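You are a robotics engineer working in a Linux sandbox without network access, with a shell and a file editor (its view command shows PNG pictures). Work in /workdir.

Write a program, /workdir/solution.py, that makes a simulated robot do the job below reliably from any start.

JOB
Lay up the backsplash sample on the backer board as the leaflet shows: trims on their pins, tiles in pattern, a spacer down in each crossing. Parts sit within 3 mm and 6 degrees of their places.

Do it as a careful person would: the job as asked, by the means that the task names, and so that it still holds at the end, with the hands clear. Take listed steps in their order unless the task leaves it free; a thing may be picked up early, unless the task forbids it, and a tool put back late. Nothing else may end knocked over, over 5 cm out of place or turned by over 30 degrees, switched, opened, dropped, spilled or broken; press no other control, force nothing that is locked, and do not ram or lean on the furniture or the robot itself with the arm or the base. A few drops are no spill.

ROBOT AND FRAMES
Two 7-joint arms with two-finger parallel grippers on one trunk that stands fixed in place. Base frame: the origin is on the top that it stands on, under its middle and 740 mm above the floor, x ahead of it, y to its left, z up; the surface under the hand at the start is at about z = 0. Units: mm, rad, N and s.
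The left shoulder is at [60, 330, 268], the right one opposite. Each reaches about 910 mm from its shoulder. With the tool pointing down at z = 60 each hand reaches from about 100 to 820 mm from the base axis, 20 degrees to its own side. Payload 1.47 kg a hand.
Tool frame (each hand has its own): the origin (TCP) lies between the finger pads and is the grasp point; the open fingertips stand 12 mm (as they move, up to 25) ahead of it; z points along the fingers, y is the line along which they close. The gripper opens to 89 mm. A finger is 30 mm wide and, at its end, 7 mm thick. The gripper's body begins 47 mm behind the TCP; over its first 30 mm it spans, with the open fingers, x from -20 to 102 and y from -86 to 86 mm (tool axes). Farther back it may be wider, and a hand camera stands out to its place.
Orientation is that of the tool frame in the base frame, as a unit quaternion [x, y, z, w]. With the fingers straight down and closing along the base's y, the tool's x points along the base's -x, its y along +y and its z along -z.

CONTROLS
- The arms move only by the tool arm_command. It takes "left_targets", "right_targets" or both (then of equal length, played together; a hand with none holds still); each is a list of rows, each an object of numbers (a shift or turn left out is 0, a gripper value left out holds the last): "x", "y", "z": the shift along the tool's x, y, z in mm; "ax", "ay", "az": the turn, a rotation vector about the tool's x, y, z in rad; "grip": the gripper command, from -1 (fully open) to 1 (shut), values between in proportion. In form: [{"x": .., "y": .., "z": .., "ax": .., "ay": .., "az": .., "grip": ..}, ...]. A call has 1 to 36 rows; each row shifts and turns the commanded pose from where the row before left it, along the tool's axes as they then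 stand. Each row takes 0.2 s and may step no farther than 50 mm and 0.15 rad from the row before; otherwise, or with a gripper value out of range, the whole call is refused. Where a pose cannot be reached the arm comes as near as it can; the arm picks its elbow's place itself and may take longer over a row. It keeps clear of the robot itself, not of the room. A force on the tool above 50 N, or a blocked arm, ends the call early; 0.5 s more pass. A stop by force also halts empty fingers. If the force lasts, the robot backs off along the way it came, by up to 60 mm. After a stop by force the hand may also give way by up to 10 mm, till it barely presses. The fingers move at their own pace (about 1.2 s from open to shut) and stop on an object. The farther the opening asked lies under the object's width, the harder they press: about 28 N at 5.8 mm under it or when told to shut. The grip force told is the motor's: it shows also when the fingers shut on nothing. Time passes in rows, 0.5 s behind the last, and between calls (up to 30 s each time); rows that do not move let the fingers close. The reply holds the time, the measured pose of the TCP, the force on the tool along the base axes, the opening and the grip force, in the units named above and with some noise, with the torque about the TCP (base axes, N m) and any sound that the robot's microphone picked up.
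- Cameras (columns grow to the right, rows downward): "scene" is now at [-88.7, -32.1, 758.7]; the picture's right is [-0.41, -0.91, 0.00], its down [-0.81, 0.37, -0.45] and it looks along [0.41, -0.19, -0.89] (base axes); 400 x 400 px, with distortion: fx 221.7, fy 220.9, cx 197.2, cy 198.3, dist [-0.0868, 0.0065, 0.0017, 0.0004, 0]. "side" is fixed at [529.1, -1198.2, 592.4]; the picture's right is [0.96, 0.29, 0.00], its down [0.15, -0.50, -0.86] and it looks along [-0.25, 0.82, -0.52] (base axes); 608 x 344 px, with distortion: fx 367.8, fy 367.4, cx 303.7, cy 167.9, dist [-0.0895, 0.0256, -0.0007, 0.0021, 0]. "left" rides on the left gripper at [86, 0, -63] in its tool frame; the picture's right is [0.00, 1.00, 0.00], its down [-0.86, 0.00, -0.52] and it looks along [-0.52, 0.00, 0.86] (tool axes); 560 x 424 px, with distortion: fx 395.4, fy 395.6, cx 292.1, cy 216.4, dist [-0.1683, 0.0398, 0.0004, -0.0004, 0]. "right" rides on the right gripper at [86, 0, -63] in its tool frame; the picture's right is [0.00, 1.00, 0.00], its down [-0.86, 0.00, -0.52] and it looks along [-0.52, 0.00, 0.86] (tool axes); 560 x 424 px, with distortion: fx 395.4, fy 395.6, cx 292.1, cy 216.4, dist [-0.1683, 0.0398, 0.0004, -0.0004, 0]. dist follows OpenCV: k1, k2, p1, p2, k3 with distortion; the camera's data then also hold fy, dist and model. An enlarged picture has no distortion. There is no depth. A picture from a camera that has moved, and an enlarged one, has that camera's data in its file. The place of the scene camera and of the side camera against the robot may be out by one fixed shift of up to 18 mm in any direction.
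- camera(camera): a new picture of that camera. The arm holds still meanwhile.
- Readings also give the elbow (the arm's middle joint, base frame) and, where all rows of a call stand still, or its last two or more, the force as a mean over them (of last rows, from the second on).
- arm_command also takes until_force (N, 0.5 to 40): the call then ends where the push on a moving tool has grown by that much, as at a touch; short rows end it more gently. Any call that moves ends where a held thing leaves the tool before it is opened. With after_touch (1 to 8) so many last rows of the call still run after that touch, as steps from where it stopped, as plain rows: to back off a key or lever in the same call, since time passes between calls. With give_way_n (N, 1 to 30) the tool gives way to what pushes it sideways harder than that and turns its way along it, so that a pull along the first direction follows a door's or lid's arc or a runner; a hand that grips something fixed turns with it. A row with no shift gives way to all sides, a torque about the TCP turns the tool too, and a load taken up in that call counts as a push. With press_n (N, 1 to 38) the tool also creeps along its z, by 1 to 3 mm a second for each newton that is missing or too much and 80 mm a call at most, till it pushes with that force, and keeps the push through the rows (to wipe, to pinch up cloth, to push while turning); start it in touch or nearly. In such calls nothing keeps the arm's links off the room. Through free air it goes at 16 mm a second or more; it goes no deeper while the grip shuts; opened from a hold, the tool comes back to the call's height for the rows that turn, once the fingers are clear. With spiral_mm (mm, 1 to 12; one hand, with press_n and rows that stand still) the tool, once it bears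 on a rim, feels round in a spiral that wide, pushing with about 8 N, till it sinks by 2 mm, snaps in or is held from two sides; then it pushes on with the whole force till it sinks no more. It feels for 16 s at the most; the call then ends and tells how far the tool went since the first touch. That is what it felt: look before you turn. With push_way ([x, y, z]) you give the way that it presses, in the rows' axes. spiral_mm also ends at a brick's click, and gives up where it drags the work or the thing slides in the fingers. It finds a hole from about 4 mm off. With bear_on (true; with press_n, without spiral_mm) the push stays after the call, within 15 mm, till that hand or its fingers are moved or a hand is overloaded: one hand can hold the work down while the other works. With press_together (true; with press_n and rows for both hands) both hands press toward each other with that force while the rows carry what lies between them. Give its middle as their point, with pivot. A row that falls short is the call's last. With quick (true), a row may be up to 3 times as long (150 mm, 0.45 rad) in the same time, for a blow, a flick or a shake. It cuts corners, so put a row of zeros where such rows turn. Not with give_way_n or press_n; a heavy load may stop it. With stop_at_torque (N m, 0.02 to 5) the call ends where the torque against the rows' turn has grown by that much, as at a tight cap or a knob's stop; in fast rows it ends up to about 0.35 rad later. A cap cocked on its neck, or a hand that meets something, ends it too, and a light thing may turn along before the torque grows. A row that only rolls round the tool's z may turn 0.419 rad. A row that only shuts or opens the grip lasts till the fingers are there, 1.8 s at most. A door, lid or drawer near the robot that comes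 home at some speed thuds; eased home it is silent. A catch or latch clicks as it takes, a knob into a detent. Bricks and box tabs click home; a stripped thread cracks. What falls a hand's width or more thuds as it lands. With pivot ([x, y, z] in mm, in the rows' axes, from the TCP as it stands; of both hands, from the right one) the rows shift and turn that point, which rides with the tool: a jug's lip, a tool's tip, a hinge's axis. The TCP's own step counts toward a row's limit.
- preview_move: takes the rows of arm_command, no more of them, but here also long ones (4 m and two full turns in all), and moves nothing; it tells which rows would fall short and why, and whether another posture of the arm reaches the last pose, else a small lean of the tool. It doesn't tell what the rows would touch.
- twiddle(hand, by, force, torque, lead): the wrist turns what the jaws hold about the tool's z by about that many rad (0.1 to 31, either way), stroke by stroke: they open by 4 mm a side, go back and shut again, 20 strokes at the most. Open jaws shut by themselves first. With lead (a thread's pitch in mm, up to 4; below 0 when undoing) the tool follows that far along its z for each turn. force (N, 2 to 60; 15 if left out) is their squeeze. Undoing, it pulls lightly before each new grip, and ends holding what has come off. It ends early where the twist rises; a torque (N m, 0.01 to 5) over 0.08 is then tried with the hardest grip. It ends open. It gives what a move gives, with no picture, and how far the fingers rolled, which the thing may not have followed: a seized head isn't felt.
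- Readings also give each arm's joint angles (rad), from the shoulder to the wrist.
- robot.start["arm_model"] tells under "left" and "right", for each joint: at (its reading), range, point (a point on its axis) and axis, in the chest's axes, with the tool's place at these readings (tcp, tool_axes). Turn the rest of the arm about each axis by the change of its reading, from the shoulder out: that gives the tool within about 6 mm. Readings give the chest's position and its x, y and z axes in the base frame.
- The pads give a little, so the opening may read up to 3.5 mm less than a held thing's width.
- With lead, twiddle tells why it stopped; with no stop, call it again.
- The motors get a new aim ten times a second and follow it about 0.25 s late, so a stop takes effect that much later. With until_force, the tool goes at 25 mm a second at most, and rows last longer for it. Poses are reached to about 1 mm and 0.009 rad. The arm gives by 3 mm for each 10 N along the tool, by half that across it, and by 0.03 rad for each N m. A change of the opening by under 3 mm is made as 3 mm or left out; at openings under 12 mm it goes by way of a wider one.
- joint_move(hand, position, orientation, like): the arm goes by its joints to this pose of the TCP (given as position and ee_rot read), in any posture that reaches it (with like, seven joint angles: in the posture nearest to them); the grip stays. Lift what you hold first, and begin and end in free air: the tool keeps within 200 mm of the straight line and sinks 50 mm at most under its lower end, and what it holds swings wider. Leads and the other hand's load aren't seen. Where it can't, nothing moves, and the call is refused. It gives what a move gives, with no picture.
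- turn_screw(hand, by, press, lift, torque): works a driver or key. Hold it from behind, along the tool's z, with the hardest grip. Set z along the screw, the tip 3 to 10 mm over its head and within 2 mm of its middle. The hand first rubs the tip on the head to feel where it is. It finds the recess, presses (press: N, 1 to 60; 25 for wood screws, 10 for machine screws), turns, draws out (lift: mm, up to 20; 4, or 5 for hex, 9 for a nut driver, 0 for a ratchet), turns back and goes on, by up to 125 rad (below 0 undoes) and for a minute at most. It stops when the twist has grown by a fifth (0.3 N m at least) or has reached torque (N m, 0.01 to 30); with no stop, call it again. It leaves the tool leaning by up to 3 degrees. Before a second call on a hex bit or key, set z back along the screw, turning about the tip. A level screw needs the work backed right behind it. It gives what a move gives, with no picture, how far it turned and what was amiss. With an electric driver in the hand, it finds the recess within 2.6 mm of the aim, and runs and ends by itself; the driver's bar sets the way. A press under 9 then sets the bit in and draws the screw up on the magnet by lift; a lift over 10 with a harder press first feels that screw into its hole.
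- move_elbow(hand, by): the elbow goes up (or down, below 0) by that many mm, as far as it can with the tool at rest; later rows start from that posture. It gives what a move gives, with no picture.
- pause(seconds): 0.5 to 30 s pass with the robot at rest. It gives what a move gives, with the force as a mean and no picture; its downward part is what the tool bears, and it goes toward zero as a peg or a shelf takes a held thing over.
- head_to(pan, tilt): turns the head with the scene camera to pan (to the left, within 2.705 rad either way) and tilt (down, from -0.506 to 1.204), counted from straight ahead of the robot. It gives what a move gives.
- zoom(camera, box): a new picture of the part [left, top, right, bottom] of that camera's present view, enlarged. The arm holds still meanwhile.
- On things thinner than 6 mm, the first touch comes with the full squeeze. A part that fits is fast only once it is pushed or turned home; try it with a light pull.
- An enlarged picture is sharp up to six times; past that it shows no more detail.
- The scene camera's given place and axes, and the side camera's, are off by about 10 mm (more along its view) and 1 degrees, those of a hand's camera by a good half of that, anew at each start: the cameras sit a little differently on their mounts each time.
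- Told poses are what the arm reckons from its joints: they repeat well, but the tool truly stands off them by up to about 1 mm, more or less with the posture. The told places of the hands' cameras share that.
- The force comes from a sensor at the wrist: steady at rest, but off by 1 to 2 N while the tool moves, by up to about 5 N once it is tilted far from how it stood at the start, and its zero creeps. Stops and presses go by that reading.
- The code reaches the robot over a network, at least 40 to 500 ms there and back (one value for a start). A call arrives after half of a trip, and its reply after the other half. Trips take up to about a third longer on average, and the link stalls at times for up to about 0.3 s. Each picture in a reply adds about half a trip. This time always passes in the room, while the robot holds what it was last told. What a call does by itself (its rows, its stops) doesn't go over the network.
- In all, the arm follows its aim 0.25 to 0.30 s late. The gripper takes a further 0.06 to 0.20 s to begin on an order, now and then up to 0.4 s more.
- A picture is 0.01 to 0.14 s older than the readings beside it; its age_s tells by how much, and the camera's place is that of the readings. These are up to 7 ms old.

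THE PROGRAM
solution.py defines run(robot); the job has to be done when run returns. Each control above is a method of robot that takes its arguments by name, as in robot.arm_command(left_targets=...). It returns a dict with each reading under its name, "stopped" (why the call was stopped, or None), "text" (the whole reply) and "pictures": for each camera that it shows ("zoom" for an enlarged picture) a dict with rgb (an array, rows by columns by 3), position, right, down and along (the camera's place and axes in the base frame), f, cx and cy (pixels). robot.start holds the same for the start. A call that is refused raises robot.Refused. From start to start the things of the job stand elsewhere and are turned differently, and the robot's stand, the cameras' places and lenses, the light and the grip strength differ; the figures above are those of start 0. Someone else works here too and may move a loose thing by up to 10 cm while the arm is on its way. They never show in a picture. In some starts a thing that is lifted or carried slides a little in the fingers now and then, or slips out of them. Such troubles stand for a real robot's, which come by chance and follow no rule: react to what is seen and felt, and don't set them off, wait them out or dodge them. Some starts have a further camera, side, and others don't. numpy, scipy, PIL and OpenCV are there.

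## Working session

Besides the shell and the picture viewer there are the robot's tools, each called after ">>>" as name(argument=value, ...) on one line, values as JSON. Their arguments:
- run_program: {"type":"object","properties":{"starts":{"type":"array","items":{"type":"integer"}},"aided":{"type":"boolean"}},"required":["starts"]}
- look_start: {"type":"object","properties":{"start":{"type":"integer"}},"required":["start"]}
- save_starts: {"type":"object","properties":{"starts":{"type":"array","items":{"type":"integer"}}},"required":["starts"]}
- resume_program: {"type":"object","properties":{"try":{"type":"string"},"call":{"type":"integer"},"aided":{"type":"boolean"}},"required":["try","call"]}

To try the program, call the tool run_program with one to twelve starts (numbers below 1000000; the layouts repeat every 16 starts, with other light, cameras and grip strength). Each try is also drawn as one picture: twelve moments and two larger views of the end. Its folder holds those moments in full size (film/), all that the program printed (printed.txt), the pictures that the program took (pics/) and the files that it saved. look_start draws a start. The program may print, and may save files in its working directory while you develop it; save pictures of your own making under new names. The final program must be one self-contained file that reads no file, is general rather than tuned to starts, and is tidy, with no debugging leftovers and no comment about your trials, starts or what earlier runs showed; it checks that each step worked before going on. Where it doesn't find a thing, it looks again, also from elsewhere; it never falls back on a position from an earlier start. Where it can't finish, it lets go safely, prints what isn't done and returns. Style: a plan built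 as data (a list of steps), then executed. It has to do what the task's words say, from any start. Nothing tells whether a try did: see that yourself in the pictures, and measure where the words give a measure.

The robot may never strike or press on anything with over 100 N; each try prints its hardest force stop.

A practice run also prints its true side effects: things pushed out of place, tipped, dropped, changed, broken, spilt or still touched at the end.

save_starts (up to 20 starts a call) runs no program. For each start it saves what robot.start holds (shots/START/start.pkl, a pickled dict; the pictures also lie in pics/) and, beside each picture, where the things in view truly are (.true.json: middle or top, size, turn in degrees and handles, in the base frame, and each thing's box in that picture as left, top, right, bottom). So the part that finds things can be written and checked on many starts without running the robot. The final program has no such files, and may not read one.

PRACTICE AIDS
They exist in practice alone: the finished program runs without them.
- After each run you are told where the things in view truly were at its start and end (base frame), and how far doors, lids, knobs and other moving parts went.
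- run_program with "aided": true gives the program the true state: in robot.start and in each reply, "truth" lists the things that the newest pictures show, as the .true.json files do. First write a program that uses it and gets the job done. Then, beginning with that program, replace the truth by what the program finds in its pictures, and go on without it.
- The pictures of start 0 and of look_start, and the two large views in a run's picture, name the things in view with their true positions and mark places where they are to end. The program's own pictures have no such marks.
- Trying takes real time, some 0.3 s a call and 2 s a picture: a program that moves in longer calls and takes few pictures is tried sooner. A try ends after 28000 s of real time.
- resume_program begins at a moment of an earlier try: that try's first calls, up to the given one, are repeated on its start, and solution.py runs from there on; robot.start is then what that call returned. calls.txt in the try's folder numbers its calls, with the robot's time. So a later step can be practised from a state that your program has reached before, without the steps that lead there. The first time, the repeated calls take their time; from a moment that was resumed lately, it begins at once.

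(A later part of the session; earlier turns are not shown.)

>>> run_program(starts=[608,602,612,613,614,615,624,640,618,626])

```text
start 608: the program ran to its end; ended at 1176 s after 705 calls; force stops 0; side effects: none; picture: runs/040_start608/film.png
truly, at the start (base frame, mm): backer board middle [301.0, -274.0, 11.0], turned -91.0 degrees; edge trim middle [466.0, -729.0, 6.0], turned 75.0 degrees; edge trim middle [390.0, -641.0, 6.0], turned -98.0 degrees; wall tile middle [197.0, -677.0, 5.0], turned 45.0 degrees; wall tile middle [565.0, 188.0, 5.0], turned 39.0 degrees; wall tile middle [299.0, 120.0, 5.0], turned -84.0 degrees; wall tile middle [505.0, 5.0, 5.0], turned -139.0 degrees; wall tile middle [297.0, -14.0, 5.0], turned -99.0 degrees; wall tile middle [383.0, 140.0, 5.0], turned -82.0 degrees; liner tile middle [409.0, -542.0, 5.0], turned -86.0 degrees; liner tile middle [59.0, -472.0, 5.0], turned 44.0 degrees; liner tile middle [299.0, -547.0, 5.0], turned 150.0 degrees; wall tile middle [152.0, 182.0, 5.0], turned 108.0 degrees; wall tile middle [386.0, -1.0, 5.0], turned -106.0 degrees; wall tile middle [116.0, -33.0, 5.0], turned 180.0 degrees; cross spacer middle [115.0, -120.0, 14.0], turned 1.0 degrees
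truly, at the end (base frame, mm): backer board middle [301.0, -274.0, 11.0], turned -91.0 degrees; edge trim middle [301.0, -443.0, 19.0], turned 89.0 degrees; edge trim middle [308.0, -105.0, 19.0], turned -91.0 degrees; wall tile middle [229.0, -381.0, 17.0], turned 89.0 degrees; wall tile middle [378.0, -276.0, 17.0], turned 89.0 degrees; wall tile middle [286.0, -274.0, 17.0], turned -91.0 degrees; wall tile middle [283.0, -382.0, 17.0], turned -91.0 degrees; wall tile middle [234.0, -164.0, 17.0], turned -91.0 degrees; wall tile middle [288.0, -165.0, 17.0], turned -91.0 degrees; liner tile middle [335.0, -167.0, 17.0], turned -91.0 degrees; liner tile middle [332.0, -275.0, 17.0], turned 88.0 degrees; liner tile middle [329.0, -383.0, 17.0], turned -92.0 degrees; wall tile middle [376.0, -384.0, 17.0], turned 89.0 degrees; wall tile middle [231.0, -273.0, 17.0], turned -91.0 degrees; wall tile middle [380.0, -168.0, 17.0], turned 89.0 degrees; cross spacer middle [315.0, -221.0, 27.0], turned -2.0 degrees
The sample is laid up.
1175.7 167 cpu 48 setbacks 2

start 602: the program ran to its end; ended at 1273 s after 817 calls; force stops 0; side effects: none; picture: runs/040_start602/film.png
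truly, at the start (base frame, mm): backer board middle [317.0, 118.0, 11.0], turned -95.0 degrees; edge trim middle [432.0, -388.0, 6.0], turned -77.0 degrees; edge trim middle [221.0, -343.0, 6.0], turned 89.0 degrees; wall tile middle [128.0, -54.0, 5.0], turned -90.0 degrees; wall tile middle [482.0, 552.0, 5.0], turned -93.0 degrees; wall tile middle [27.0, 456.0, 5.0], turned 164.0 degrees; wall tile middle [455.0, 383.0, 5.0], turned -92.0 degrees; wall tile middle [213.0, 392.0, 5.0], turned -108.0 degrees; wall tile middle [405.0, 529.0, 5.0], turned -87.0 degrees; liner tile middle [468.0, -170.0, 5.0], turned 93.0 degrees; liner tile middle [173.0, -212.0, 5.0], turned -39.0 degrees; liner tile middle [312.0, -160.0, 5.0], turned -90.0 degrees; wall tile middle [215.0, 554.0, 5.0], turned 179.0 degrees; wall tile middle [334.0, 392.0, 5.0], turned -75.0 degrees; wall tile middle [82.0, 184.0, 5.0], turned 131.0 degrees; cross spacer middle [599.0, 384.0, 14.0], turned 24.0 degrees
truly, at the end (base frame, mm): backer board middle [317.0, 118.0, 11.0], turned -95.0 degrees; edge trim middle [335.0, 286.0, 19.0], turned -95.0 degrees; edge trim middle [306.0, -51.0, 19.0], turned 85.0 degrees; wall tile middle [239.0, 16.0, 17.0], turned -95.0 degrees; wall tile middle [394.0, 112.0, 17.0], turned -95.0 degrees; wall tile middle [384.0, 3.0, 17.0], turned 85.0 degrees; wall tile middle [311.0, 227.0, 17.0], turned -95.0 degrees; wall tile middle [403.0, 219.0, 17.0], turned -95.0 degrees; wall tile middle [293.0, 11.0, 17.0], turned -95.0 degrees; liner tile middle [339.0, 8.0, 17.0], turned 85.0 degrees; liner tile middle [348.0, 116.0, 17.0], turned -95.0 degrees; liner tile middle [357.0, 223.0, 17.0], turned -95.0 degrees; wall tile middle [302.0, 119.0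, 17.0], turned -95.0 degrees; wall tile middle [248.0, 124.0, 17.0], turned -95.0 degrees; wall tile middle [258.0, 232.0, 17.0], turned 85.0 degrees; cross spacer middle [371.0, 168.0, 27.0], turned -5.0 degrees
The sample is laid up.
1272.6 190 cpu 165 setbacks 5

start 612: the program ran to its end; ended at 926 s after 670 calls; force stops 0; side effects: none; picture: runs/040_start612/film.png
truly, at the start (base frame, mm): backer board middle [312.0, -290.0, 11.0], turned -90.0 degrees; edge trim middle [223.0, -714.0, 6.0], turned -93.0 degrees; edge trim middle [261.0, -773.0, 6.0], turned 100.0 degrees; wall tile middle [154.0, -538.0, 5.0], turned -19.0 degrees; wall tile middle [112.0, -5.0, 5.0], turned -66.0 degrees; wall tile middle [300.0, 180.0, 5.0], turned 83.0 degrees; wall tile middle [452.0, -27.0, 5.0], turned -99.0 degrees; wall tile middle [241.0, -19.0, 5.0], turned -110.0 degrees; wall tile middle [460.0, 181.0, 5.0], turned -143.0 degrees; liner tile middle [478.0, -621.0, 5.0], turned -68.0 degrees; liner tile middle [356.0, -581.0, 5.0], turned -89.0 degrees; liner tile middle [255.0, -585.0, 5.0], turned -101.0 degrees; wall tile middle [168.0, 135.0, 5.0], turned 55.0 degrees; wall tile middle [335.0, -2.0, 5.0], turned -91.0 degrees; wall tile middle [97.0, -158.0, 5.0], turned -39.0 degrees; cross spacer middle [537.0, 6.0, 14.0], turned 108.0 degrees
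truly, at the end (base frame, mm): backer board middle [312.0, -290.0, 11.0], turned -90.0 degrees; edge trim middle [315.0, -121.0, 19.0], turned -90.0 degrees; edge trim middle [315.0, -459.0, 19.0], turned 90.0 degrees; wall tile middle [242.0, -397.0, 17.0], turned -90.0 degrees; wall tile middle [297.0, -398.0, 17.0], turned -90.0 degrees; wall tile middle [296.0, -290.0, 17.0], turned 90.0 degrees; wall tile middle [297.0, -181.0, 17.0], turned -90.0 degrees; wall tile middle [242.0, -182.0, 17.0], turned -90.0 degrees; wall tile middle [389.0, -290.0, 17.0], turned -90.0 degrees; liner tile middle [343.0, -289.0, 17.0], turned -90.0 degrees; liner tile middle [343.0, -181.0, 17.0], turned -90.0 degrees; liner tile middle [343.0, -398.0, 17.0], turned -89.0 degrees; wall tile middle [389.0, -181.0, 17.0], turned 91.0 degrees; wall tile middle [243.0, -290.0, 17.0], turned -90.0 degrees; wall tile middle [389.0, -398.0, 17.0], turned -90.0 degrees; cross spacer middle [362.0, -235.0, 27.0], turned 88.0 degrees
The sample is laid up.
925.4 151 cpu 39 setbacks 0

start 613: the program ran to its end; ended at 957 s after 760 calls; force stops 0; side effects: none; picture: runs/040_start613/film.png
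truly, at the start (base frame, mm): backer board middle [422.0, -7.0, 11.0], turned -179.0 degrees; edge trim middle [38.0, -215.0, 6.0], turned -64.0 degrees; edge trim middle [-4.0, 173.0, 6.0], turned -34.0 degrees; wall tile middle [413.0, 208.0, 5.0], turned 32.0 degrees; wall tile middle [732.0, -273.0, 5.0], turned -169.0 degrees; wall tile middle [900.0, -227.0, 5.0], turned -79.0 degrees; wall tile middle [680.0, -159.0, 5.0], turned -177.0 degrees; wall tile middle [683.0, 36.0, 5.0], turned -86.0 degrees; wall tile middle [817.0, -91.0, 5.0], turned -135.0 degrees; liner tile middle [115.0, -2.0, 5.0], turned -174.0 degrees; liner tile middle [94.0, -81.0, 5.0], turned 164.0 degrees; liner tile middle [166.0, 134.0, 5.0], turned 180.0 degrees; wall tile middle [744.0, 234.0, 5.0], turned 151.0 degrees; wall tile middle [687.0, -71.0, 5.0], turned -165.0 degrees; wall tile middle [789.0, 85.0, 5.0], turned -10.0 degrees; cross spacer middle [589.0, -170.0, 14.0], turned -179.0 degrees
truly, at the end (base frame, mm): backer board middle [422.0, -7.0, 11.0], turned -179.0 degrees; edge trim middle [591.0, -8.0, 19.0], turned 1.0 degrees; edge trim middle [252.0, -13.0, 19.0], turned 1.0 degrees; wall tile middle [529.0, 64.0, 17.0], turned 1.0 degrees; wall tile middle [314.0, 7.0, 17.0], turned -179.0 degrees; wall tile middle [315.0, -86.0, 17.0], turned -179.0 degrees; wall tile middle [421.0, 63.0, 17.0], turned -179.0 degrees; wall tile middle [313.0, 61.0, 17.0], turned 1.0 degrees; wall tile middle [423.0, -84.0, 17.0], turned -179.0 degrees; liner tile middle [314.0, -40.0, 17.0], turned -178.0 degrees; liner tile middle [531.0, -35.0, 17.0], turned 1.0 degrees; liner tile middle [422.0, -37.0, 17.0], turned -178.0 degrees; wall tile middle [422.0,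 8.0, 17.0], turned -179.0 degrees; wall tile middle [530.0, 10.0, 17.0], turned -179.0 degrees; wall tile middle [532.0, -82.0, 17.0], turned -179.0 degrees; cross spacer middle [477.0, -55.0, 27.0], turned -179.0 degrees
The sample is laid up.
956.8 171 cpu 77 setbacks 2

start 614: the program ran to its end; ended at 910 s after 685 calls; force stops 0; side effects: none; picture: runs/040_start614/film.png
truly, at the start (base frame, mm): backer board middle [316.0, -182.0, 11.0], turned -90.0 degrees; edge trim middle [374.0, -676.0, 6.0], turned 101.0 degrees; edge trim middle [358.0, -608.0, 6.0], turned -88.0 degrees; wall tile middle [180.0, -545.0, 5.0], turned 13.0 degrees; wall tile middle [445.0, 204.0, 5.0], turned -90.0 degrees; wall tile middle [296.0, 239.0, 5.0], turned -87.0 degrees; wall tile middle [225.0, 107.0, 5.0], turned -87.0 degrees; wall tile middle [108.0, -79.0, 5.0], turned 79.0 degrees; wall tile middle [377.0, 196.0, 5.0], turned -92.0 degrees; liner tile middle [463.0, -499.0, 5.0], turned 143.0 degrees; liner tile middle [371.0, -462.0, 5.0], turned -94.0 degrees; liner tile middle [297.0, -488.0, 5.0], turned -109.0 degrees; wall tile middle [308.0, 72.0, 5.0], turned -93.0 degrees; wall tile middle [489.0, 98.0, 5.0], turned 166.0 degrees; wall tile middle [13.0, 134.0, 5.0], turned -78.0 degrees; cross spacer middle [508.0, 231.0, 14.0], turned 172.0 degrees
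truly, at the end (base frame, mm): backer board middle [316.0, -182.0, 11.0], turned -90.0 degrees; edge trim middle [318.0, -351.0, 19.0], turned 90.0 degrees; edge trim middle [320.0, -12.0, 19.0], turned -90.0 degrees; wall tile middle [393.0, -74.0, 17.0], turned 90.0 degrees; wall tile middle [300.0, -290.0, 17.0], turned -90.0 degrees; wall tile middle [300.0, -182.0, 17.0], turned -90.0 degrees; wall tile middle [246.0, -182.0, 17.0], turned -91.0 degrees; wall tile middle [246.0, -290.0, 17.0], turned 90.0 degrees; wall tile middle [301.0, -74.0, 17.0], turned -91.0 degrees; liner tile middle [346.0, -182.0, 17.0], turned 90.0 degrees; liner tile middle [347.0, -74.0, 17.0], turned -90.0 degrees; liner tile middle [346.0, -290.0, 17.0], turned -90.0 degrees; wall tile middle [247.0, -73.0, 17.0], turned -90.0 degrees; wall tile middle [393.0, -182.0, 17.0], turned 90.0 degrees; wall tile middle [393.0, -290.0, 17.0], turned 90.0 degrees; cross spacer middle [366.0, -128.0, 27.0], turned 180.0 degrees
The sample is laid up.
910.2 151 cpu 54 setbacks 0

start 615: the program ran to its end; ended at 1146 s after 722 calls; force stops 0; side effects: none; picture: runs/040_start615/film.png
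truly, at the start (base frame, mm): backer board middle [280.0, -385.0, 11.0], turned -88.0 degrees; edge trim middle [190.0, -825.0, 6.0], turned 113.0 degrees; edge trim middle [8.0, -577.0, 6.0], turned 150.0 degrees; wall tile middle [258.0, -707.0, 5.0], turned 177.0 degrees; wall tile middle [465.0, 52.0, 5.0], turned 92.0 degrees; wall tile middle [290.0, 24.0, 5.0], turned -80.0 degrees; wall tile middle [453.0, -160.0, 5.0], turned -94.0 degrees; wall tile middle [579.0, -68.0, 5.0], turned -164.0 degrees; wall tile middle [366.0, 20.0, 5.0], turned -93.0 degrees; liner tile middle [442.0, -572.0, 5.0], turned -91.0 degrees; liner tile middle [486.0, -787.0, 5.0], turned 3.0 degrees; liner tile middle [399.0, -863.0, 5.0], turned -163.0 degrees; wall tile middle [129.0, 62.0, 5.0], turned 10.0 degrees; wall tile middle [333.0, -115.0, 5.0], turned -92.0 degrees; wall tile middle [62.0, -173.0, 5.0], turned 176.0 degrees; cross spacer middle [444.0, -309.0, 14.0], turned 142.0 degrees
truly, at the end (base frame, mm): backer board middle [280.0, -385.0, 11.0], turned -88.0 degrees; edge trim middle [278.0, -216.0, 19.0], turned 92.0 degrees; edge trim middle [289.0, -555.0, 19.0], turned 92.0 degrees; wall tile middle [214.0, -495.0, 17.0], turned 91.0 degrees; wall tile middle [357.0, -383.0, 17.0], turned 92.0 degrees; wall tile middle [207.0, -280.0, 17.0], turned -88.0 degrees; wall tile middle [261.0, -277.0, 17.0], turned -88.0 degrees; wall tile middle [264.0, -386.0, 17.0], turned -88.0 degrees; wall tile middle [268.0, -494.0, 17.0], turned -89.0 degrees; liner tile middle [307.0, -276.0, 17.0], turned -88.0 degrees; liner tile middle [315.0, -493.0, 17.0], turned 92.0 degrees; liner tile middle [311.0, -385.0, 17.0], turned -88.0 degrees; wall tile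 middle [353.0, -275.0, 17.0], turned -88.0 degrees; wall tile middle [210.0, -387.0, 17.0], turned -88.0 degrees; wall tile middle [360.0, -491.0, 17.0], turned 91.0 degrees; cross spacer middle [239.0, -441.0, 27.0], turned -177.0 degrees
The sample is laid up.
1145.7 163 cpu 53 setbacks 1

start 624: the program ran to its end; ended at 1839 s after 1317 calls; force stops 0; side effects: none; picture: runs/040_start624/film.png
truly, at the start (base frame, mm): backer board middle [301.0, -274.0, 11.0], turned -91.0 degrees; edge trim middle [466.0, -729.0, 6.0], turned 75.0 degrees; edge trim middle [390.0, -641.0, 6.0], turned -98.0 degrees; wall tile middle [197.0, -677.0, 5.0], turned 45.0 degrees; wall tile middle [565.0, 188.0, 5.0], turned 39.0 degrees; wall tile middle [299.0, 120.0, 5.0], turned -84.0 degrees; wall tile middle [505.0, 5.0, 5.0], turned -139.0 degrees; wall tile middle [297.0, -14.0, 5.0], turned -99.0 degrees; wall tile middle [383.0, 140.0, 5.0], turned -82.0 degrees; liner tile middle [409.0, -542.0, 5.0], turned -86.0 degrees; liner tile middle [59.0, -472.0, 5.0], turned 44.0 degrees; liner tile middle [299.0, -547.0, 5.0], turned 150.0 degrees; wall tile middle [152.0, 182.0, 5.0], turned 108.0 degrees; wall tile middle [386.0, -1.0, 5.0], turned -106.0 degrees; wall tile middle [116.0, -33.0, 5.0], turned 180.0 degrees; cross spacer middle [115.0, -120.0, 14.0], turned 1.0 degrees
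truly, at the end (base frame, mm): backer board middle [301.0, -274.0, 11.0], turned -91.0 degrees; edge trim middle [301.0, -444.0, 19.0], turned 89.0 degrees; edge trim middle [308.0, -105.0, 19.0], turned -91.0 degrees; wall tile middle [229.0, -381.0, 17.0], turned 89.0 degrees; wall tile middle [380.0, -276.0, 17.0], turned 90.0 degrees; wall tile middle [286.0, -275.0, 17.0], turned -90.0 degrees; wall tile middle [284.0, -382.0, 17.0], turned -91.0 degrees; wall tile middle [234.0, -164.0, 17.0], turned -91.0 degrees; wall tile middle [288.0, -165.0, 17.0], turned -91.0 degrees; liner tile middle [336.0, -166.0, 17.0], turned -90.0 degrees; liner tile middle [336.0, -278.0, 17.0], turned 92.0 degrees; liner tile middle [330.0, -383.0, 17.0], turned -92.0 degrees; wall tile middle [376.0, -384.0, 17.0], turned -91.0 degrees; wall tile middle [231.0, -273.0, 17.0], turned -91.0 degrees; wall tile middle [380.0, -168.0, 17.0], turned 89.0 degrees; cross spacer middle [314.0, -221.0, 27.0], turned -7.0 degrees
Stopped: the spacer does not go down.
Not done: right spacer over row 2; left spacer over row 3; right spacer over row 3
1838.9 306 cpu 89 setbacks 11

start 640: the program ran to its end; ended at 899 s after 677 calls; force stops 0; side effects: none; picture: runs/040_start640/film.png
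truly, at the start (base frame, mm): backer board middle [301.0, -274.0, 11.0], turned -91.0 degrees; edge trim middle [466.0, -729.0, 6.0], turned 75.0 degrees; edge trim middle [390.0, -641.0, 6.0], turned -98.0 degrees; wall tile middle [197.0, -677.0, 5.0], turned 45.0 degrees; wall tile middle [565.0, 188.0, 5.0], turned 39.0 degrees; wall tile middle [299.0, 120.0, 5.0], turned -84.0 degrees; wall tile middle [505.0, 5.0, 5.0], turned -139.0 degrees; wall tile middle [297.0, -14.0, 5.0], turned -99.0 degrees; wall tile middle [383.0, 140.0, 5.0], turned -82.0 degrees; liner tile middle [409.0, -542.0, 5.0], turned -86.0 degrees; liner tile middle [59.0, -472.0, 5.0], turned 44.0 degrees; liner tile middle [299.0, -547.0, 5.0], turned 150.0 degrees; wall tile middle [152.0, 182.0, 5.0], turned 108.0 degrees; wall tile middle [386.0, -1.0, 5.0], turned -106.0 degrees; wall tile middle [116.0, -33.0, 5.0], turned 180.0 degrees; cross spacer middle [115.0, -120.0, 14.0], turned 1.0 degrees
truly, at the end (base frame, mm): backer board middle [301.0, -274.0, 11.0], turned -91.0 degrees; edge trim middle [301.0, -444.0, 19.0], turned 89.0 degrees; edge trim middle [309.0, -105.0, 19.0], turned -91.0 degrees; wall tile middle [229.0, -381.0, 17.0], turned 88.0 degrees; wall tile middle [378.0, -276.0, 17.0], turned 89.0 degrees; wall tile middle [285.0, -274.0, 17.0], turned -91.0 degrees; wall tile middle [283.0, -382.0, 17.0], turned -91.0 degrees; wall tile middle [234.0, -164.0, 17.0], turned -92.0 degrees; wall tile middle [287.0, -166.0, 17.0], turned -91.0 degrees; liner tile middle [334.0, -166.0, 17.0], turned -91.0 degrees; liner tile middle [332.0, -275.0, 17.0], turned 89.0 degrees; liner tile middle [330.0, -383.0, 17.0], turned -91.0 degrees; wall tile middle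 [375.0, -385.0, 17.0], turned -91.0 degrees; wall tile middle [231.0, -273.0, 17.0], turned -91.0 degrees; wall tile middle [380.0, -167.0, 17.0], turned 89.0 degrees; cross spacer middle [257.0, -327.0, 27.0], turned 87.0 degrees
The sample is laid up.
898.9 157 cpu 42 setbacks 0

start 618: the program ran to its end; ended at 1329 s after 825 calls; force stops 0; side effects: none; picture: runs/040_start618/film.png
truly, at the start (base frame, mm): backer board middle [317.0, 118.0, 11.0], turned -95.0 degrees; edge trim middle [432.0, -388.0, 6.0], turned -77.0 degrees; edge trim middle [221.0, -343.0, 6.0], turned 89.0 degrees; wall tile middle [128.0, -54.0, 5.0], turned -90.0 degrees; wall tile middle [482.0, 552.0, 5.0], turned -93.0 degrees; wall tile middle [27.0, 456.0, 5.0], turned 164.0 degrees; wall tile middle [455.0, 383.0, 5.0], turned -92.0 degrees; wall tile middle [213.0, 392.0, 5.0], turned -108.0 degrees; wall tile middle [405.0, 529.0, 5.0], turned -87.0 degrees; liner tile middle [468.0, -170.0, 5.0], turned 93.0 degrees; liner tile middle [173.0, -212.0, 5.0], turned -39.0 degrees; liner tile middle [312.0, -160.0, 5.0], turned -90.0 degrees; wall tile middle [215.0, 554.0, 5.0], turned 179.0 degrees; wall tile middle [334.0, 392.0, 5.0], turned -75.0 degrees; wall tile middle [82.0, 184.0, 5.0], turned 131.0 degrees; cross spacer middle [599.0, 384.0, 14.0], turned 24.0 degrees
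truly, at the end (base frame, mm): backer board middle [317.0, 118.0, 11.0], turned -95.0 degrees; edge trim middle [335.0, 286.0, 19.0], turned -95.0 degrees; edge trim middle [305.0, -51.0, 19.0], turned 85.0 degrees; wall tile middle [238.0, 16.0, 17.0], turned -95.0 degrees; wall tile middle [394.0, 111.0, 17.0], turned -95.0 degrees; wall tile middle [384.0, 3.0, 17.0], turned -95.0 degrees; wall tile middle [312.0, 228.0, 17.0], turned -95.0 degrees; wall tile middle [403.0, 219.0, 17.0], turned -95.0 degrees; wall tile middle [292.0, 11.0, 17.0], turned -95.0 degrees; liner tile middle [338.0, 7.0, 17.0], turned 85.0 degrees; liner tile middle [348.0, 115.0, 17.0], turned -94.0 degrees; liner tile middle [357.0, 222.0, 17.0], turned -95.0 degrees; wall tile middle [302.0, 119.0, 17.0], turned -95.0 degrees; wall tile middle [248.0, 123.0, 17.0], turned -95.0 degrees; wall tile middle [257.0, 232.0, 17.0], turned 85.0 degrees; cross spacer middle [371.0, 167.0, 27.0], turned -6.0 degrees
The sample is laid up.
1329.0 189 cpu 99 setbacks 5

start 626: the program ran to its end; ended at 974 s after 740 calls; force stops 0; side effects: none; picture: runs/040_start626/film.png
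truly, at the start (base frame, mm): backer board middle [307.0, -209.0, 11.0], turned -91.0 degrees; edge trim middle [340.0, -569.0, 6.0], turned -89.0 degrees; edge trim middle [269.0, -608.0, 6.0], turned 90.0 degrees; wall tile middle [245.0, -479.0, 5.0], turned -120.0 degrees; wall tile middle [448.0, 200.0, 5.0], turned -88.0 degrees; wall tile middle [298.0, 203.0, 5.0], turned -100.0 degrees; wall tile middle [563.0, 295.0, 5.0], turned 73.0 degrees; wall tile middle [279.0, 91.0, 5.0], turned 7.0 degrees; wall tile middle [375.0, 217.0, 5.0], turned -88.0 degrees; liner tile middle [462.0, -505.0, 5.0], turned 18.0 degrees; liner tile middle [355.0, -472.0, 5.0], turned -96.0 degrees; liner tile middle [107.0, -457.0, 5.0], turned -94.0 degrees; wall tile middle [191.0, 261.0, 5.0], turned -68.0 degrees; wall tile middle [412.0, 68.0, 5.0], turned -64.0 degrees; wall tile middle [140.0, -22.0, 5.0], turned 89.0 degrees; cross spacer middle [472.0, -41.0, 14.0], turned -98.0 degrees
truly, at the end (base frame, mm): backer board middle [307.0, -209.0, 11.0], turned -91.0 degrees; edge trim middle [312.0, -39.0, 19.0], turned -91.0 degrees; edge trim middle [307.0, -378.0, 19.0], turned 89.0 degrees; wall tile middle [235.0, -316.0, 17.0], turned -91.0 degrees; wall tile middle [290.0, -317.0, 17.0], turned -91.0 degrees; wall tile middle [291.0, -209.0, 17.0], turned -90.0 degrees; wall tile middle [384.0, -210.0, 17.0], turned 89.0 degrees; wall tile middle [386.0, -102.0, 17.0], turned 89.0 degrees; wall tile middle [293.0, -99.0, 17.0], turned -91.0 degrees; liner tile middle [336.0, -317.0, 17.0], turned 90.0 degrees; liner tile middle [339.0, -102.0, 17.0], turned -91.0 degrees; liner tile middle [337.0, -209.0, 17.0], turned -91.0 degrees; wall tile middle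 [382.0, -318.0, 17.0], turned 89.0 degrees; wall tile middle [238.0, -208.0, 17.0], turned -91.0 degrees; wall tile middle [238.0, -99.0, 17.0], turned 89.0 degrees; cross spacer middle [265.0, -154.0, 27.0], turned -90.0 degrees
The sample is laid up.
974.4 169 cpu 53 setbacks 2
```

```bash
cd /workdir && dev/R 040; grep -a -n "=====\|SETBACK\|DOUBT" runs/040_start624/log.txt | cut -c1-150 | tail -42
```

```text
== runs/040_start602 9 drags
[ 104.3 c58] SETBACK the trim is not where it was
[ 252.9 c118] move_aside -> True [cpu 44.98]
[1037.3 c693] SETBACK the spacer is not where it was
[1077.3 c713] SETBACK the spacer is not where it was
[1117.7 c733] SETBACK the spacer is not where it was
[1158.3 c753] SETBACK the spacer is not where it was
0.30 0.58 0.94 0.85 0.89 0.51 0.33 0.20 0.17 0.60 0.55 0.77 0.92 0.32 0.67 0.53 0.79 0.04 0.61 0.72 
== runs/040_start608 1 drags
[ 431.9 c244] SETBACK the green tile is not where it was
[ 767.4 c467] SETBACK the right hand did not get where it was sent
[ 777.4 c474] doubtful_steps DOUBT ['left white tile of row 1'] [cpu 1.35]
1.08 0.89 0.87 0.67 0.65 0.56 0.45 0.44 0.48 0.53 0.64 0.46 0.37 0.84 0.80 0.63 0.36 0.34 0.93 0.76 
== runs/040_start612 3 drags
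0.60 0.54 0.36 0.75 0.53 0.31 0.58 0.40 0.77 1.04 0.72 1.00 0.40 0.46 0.44 0.53 0.32 0.55 0.65 0.29 
== runs/040_start613 12 drags
[ 103.1 c51] travel FAILED left (-4.5,172.9,101.5 y-138.8 tilt-0.0,20.1) [ 1.91 -0.62  0.21  2.94  0.    1.14 -0.36] [cpu 5.84]
[ 103.1 c51] travel FAILED left (-4.4,172.7,101.5 y-153.8 tilt0.0,20.1) [ 1.91 -0.68  0.3   2.97  0.    1.12 -0.57] [cpu 8.95]
[ 136.2 c64] SETBACK the trim is not where it was
[ 199.4 c110] SETBACK the trim is not where it was
0.23 0.45 0.39 0.92 0.85 0.52 0.93 0.48 0.40 0.17 0.44 1.02 0.63 0.42 0.50 0.33 0.22 0.24 0.37 0.15 
== runs/040_start614 6 drags
[ 609.8 c478] travel FAILED right (24.6,126.2,100.0 y100.6) [ 1.33  0.64  0.48  1.6   2.8  -0.99 -2.97] [cpu 8.55]
0.34 0.26 0.84 0.61 0.34 0.57 0.56 0.19 0.96 1.06 0.95 0.82 0.75 0.52 0.26 0.35 0.71 0.44 1.63 0.21 
== runs/040_start615 7 drags
[ 124.2 c57] SETBACK the trim is not where it was
0.88 0.35 0.35 0.55 0.45 0.39 0.38 0.90 0.96 0.92 0.93 0.76 0.41 0.68 0.86 0.40 0.73 1.80 0.53 0.70 
== runs/040_start618 5 drags
[ 227.2 c108] move_aside -> True [cpu 6.03]
[ 452.5 c270] SETBACK the left hand did not get where it was sent
[ 807.2 c504] move_aside -> True [cpu 0.56]
[ 888.3 c556] SETBACK the left hand did not get where it was sent
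[ 928.4 c579] SETBACK the fingers did not close on the green tile
[1191.5 c751] SETBACK the spacer is not where it was
[1228.0 c772] SETBACK the spacer is not where it was
[1286.2 c798] move_aside -> True [cpu 2.36]
0.21 0.84 0.37 0.73 0.95 0.95 0.29 0.49 0.75 0.54 0.64 0.75 0.38 0.42 0.34 0.09 0.48 0.33 0.68 0.29 
== runs/040_start624 3 drags
[ 628.0 c432] SETBACK the right hand did not get where it was sent
[ 636.6 c439] doubtful_steps DOUBT ['left white tile of row 1'] [cpu 1.59]
[ 986.5 c691] SETBACK the spacer does not go down
[1082.6 c759] SETBACK the spacer does not go down
[1166.8 c826] SETBACK the spacer does not go down
[1263.3 c896] SETBACK the spacer does not go down
[1352.8 c962] SETBACK the spacer does not go down
[1444.7 c1032] SETBACK the spacer does not go down
[1539.5 c1102] SETBACK the spacer does not go down
[1631.5 c1169] SETBACK the spacer does not go down
[1729.0 c1239] SETBACK the spacer does not go down
[1821.5 c1311] SETBACK the spacer does not go down
0.27 0.71 0.55 0.77 0.80 0.32 0.52 0.70 0.83 0.74 1.10 0.54 0.50 0.59 0.53 0.98 0.52 
== runs/040_start626 3 drags
[ 439.7 c337] SETBACK the right hand did not get where it was sent
[ 645.8 c500] move_aside -> True [cpu 1.03]
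[ 715.1 c552] SETBACK the green tile has moved
0.39 0.59 0.57 0.85 0.51 0.83 0.37 0.50 0.65 0.56 0.52 0.59 0.93 0.39 0.41 0.98 0.29 0.26 0.42 1.35 
== runs/040_start640 5 drags
0.97 0.96 0.89 0.73 0.66 1.06 0.53 0.65 0.36 0.69 0.21 0.39 0.61 0.20 0.25 0.25 0.87 0.82 0.45 0.36 
176:[ 154.6 c81] lay ===== left trim: (-169.2,2.9,12.0 y89.9) misfit 0.27 [cpu 1.25]
209:[ 187.7 c102] lay ===== right trim: (169.7,3.6,12.0 y90.0) misfit 0.71 [cpu 0.99]
264:[ 228.0 c135] lay ===== left white tile of row 1: (-108.7,-70.0,12.0 y0.1) misfit 0.55 [cpu 0.79]
319:[ 271.1 c168] lay ===== right white tile of row 1: (108.9,-69.6,12.0 y0.3) misfit 0.77 [cpu 0.77]
376:[ 325.2 c203] lay ===== middle green tile of row 1: (0.8,-70.2,12.0 y0.5) misfit 0.80 [cpu 1.31]
427:[ 364.3 c234] lay ===== left green tile of row 2: (-108.2,-15.4,12.0 y-0.1) misfit 0.32 [cpu 0.84]
488:[ 421.4 c273] lay ===== right green tile of row 2: (108.6,-15.5,12.0 y0.5) misfit 0.52 [cpu 1.25]
557:[ 474.3 c315] lay ===== middle white tile of row 2: (-0.1,-15.2,12.0 y0.7) misfit 0.70 [cpu 0.89]
616:[ 517.9 c350] lay ===== left blue liner of row 3: (-109.0,30.2,12.0 y0.8) misfit 0.83 [cpu 1.25]
670:[ 556.8 c382] lay ===== right blue liner of row 3: (107.9,31.2,12.0 y0.3) misfit 0.74 [cpu 0.89]
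733:[ 606.8 c420] lay ===== middle blue liner of row 3: (0.0,29.4,12.0 y0.5) misfit 1.10 [cpu 1.17]
750:[ 628.0 c432] SETBACK the right hand did not get where it was sent
768:[ 636.6 c439] doubtful_steps DOUBT ['left white tile of row 1'] [cpu 1.59]
834:[ 675.1 c474] lay ===== left white tile of row 4: (-108.6,76.4,12.0 y0.3) misfit 0.54 [cpu 1.63]
907:[ 734.2 c518] lay ===== right white tile of row 4: (108.5,77.1,12.0 y0.4) misfit 0.50 [cpu 1.07]
969:[ 783.6 c556] lay ===== middle green tile of row 4: (0.3,76.8,12.0 y0.6) misfit 0.59 [cpu 1.23]
992:[ 804.0 c566] doubtful_steps DOUBT [] [cpu 3.67]
1023:[ 837.9 c585] lay ===== left spacer over row 1: (-54.3,-42.0,12.0 y-0.2) misfit 0.53 [cpu 1.19]
1059:[ 879.4 c609] lay ===== right spacer over row 1: (55.0,-41.6,12.0 y-0.1) misfit 0.98 [cpu 3.55]
1095:[ 914.0 c631] lay ===== left spacer over row 2: (-53.3,11.3,12.0 y-1.3) misfit 0.52 [cpu 2.24]
1202:[ 986.5 c691] SETBACK the spacer does not go down
1230:[1018.3 c705] doubtful_steps DOUBT [] [cpu 3.05]
1329:[1082.6 c759] SETBACK the spacer does not go down
1352:[1105.0 c771] doubtful_steps DOUBT [] [cpu 2.14]
1452:[1166.8 c826] SETBACK the spacer does not go down
1480:[1196.7 c840] doubtful_steps DOUBT [] [cpu 3.05]
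1581:[1263.3 c896] SETBACK the spacer does not go down
1609:[1294.2 c910] doubtful_steps DOUBT [] [cpu 2.97]
1706:[1352.8 c962] SETBACK the spacer does not go down
1734:[1382.7 c976] doubtful_steps DOUBT [] [cpu 2.51]
1835:[1444.7 c1032] SETBACK the spacer does not go down
1863:[1477.0 c1046] doubtful_steps DOUBT [] [cpu 3.02]
1964:[1539.5 c1102] SETBACK the spacer does not go down
1992:[1570.2 c1116] doubtful_steps DOUBT [] [cpu 3.21]
2090:[1631.5 c1169] SETBACK the spacer does not go down
2118:[1663.3 c1183] doubtful_steps DOUBT [] [cpu 3.17]
2219:[1729.0 c1239] SETBACK the spacer does not go down
2242:[1752.2 c1251] doubtful_steps DOUBT [] [cpu 2.08]
2349:[1821.5 c1311] SETBACK the spacer does not go down
```

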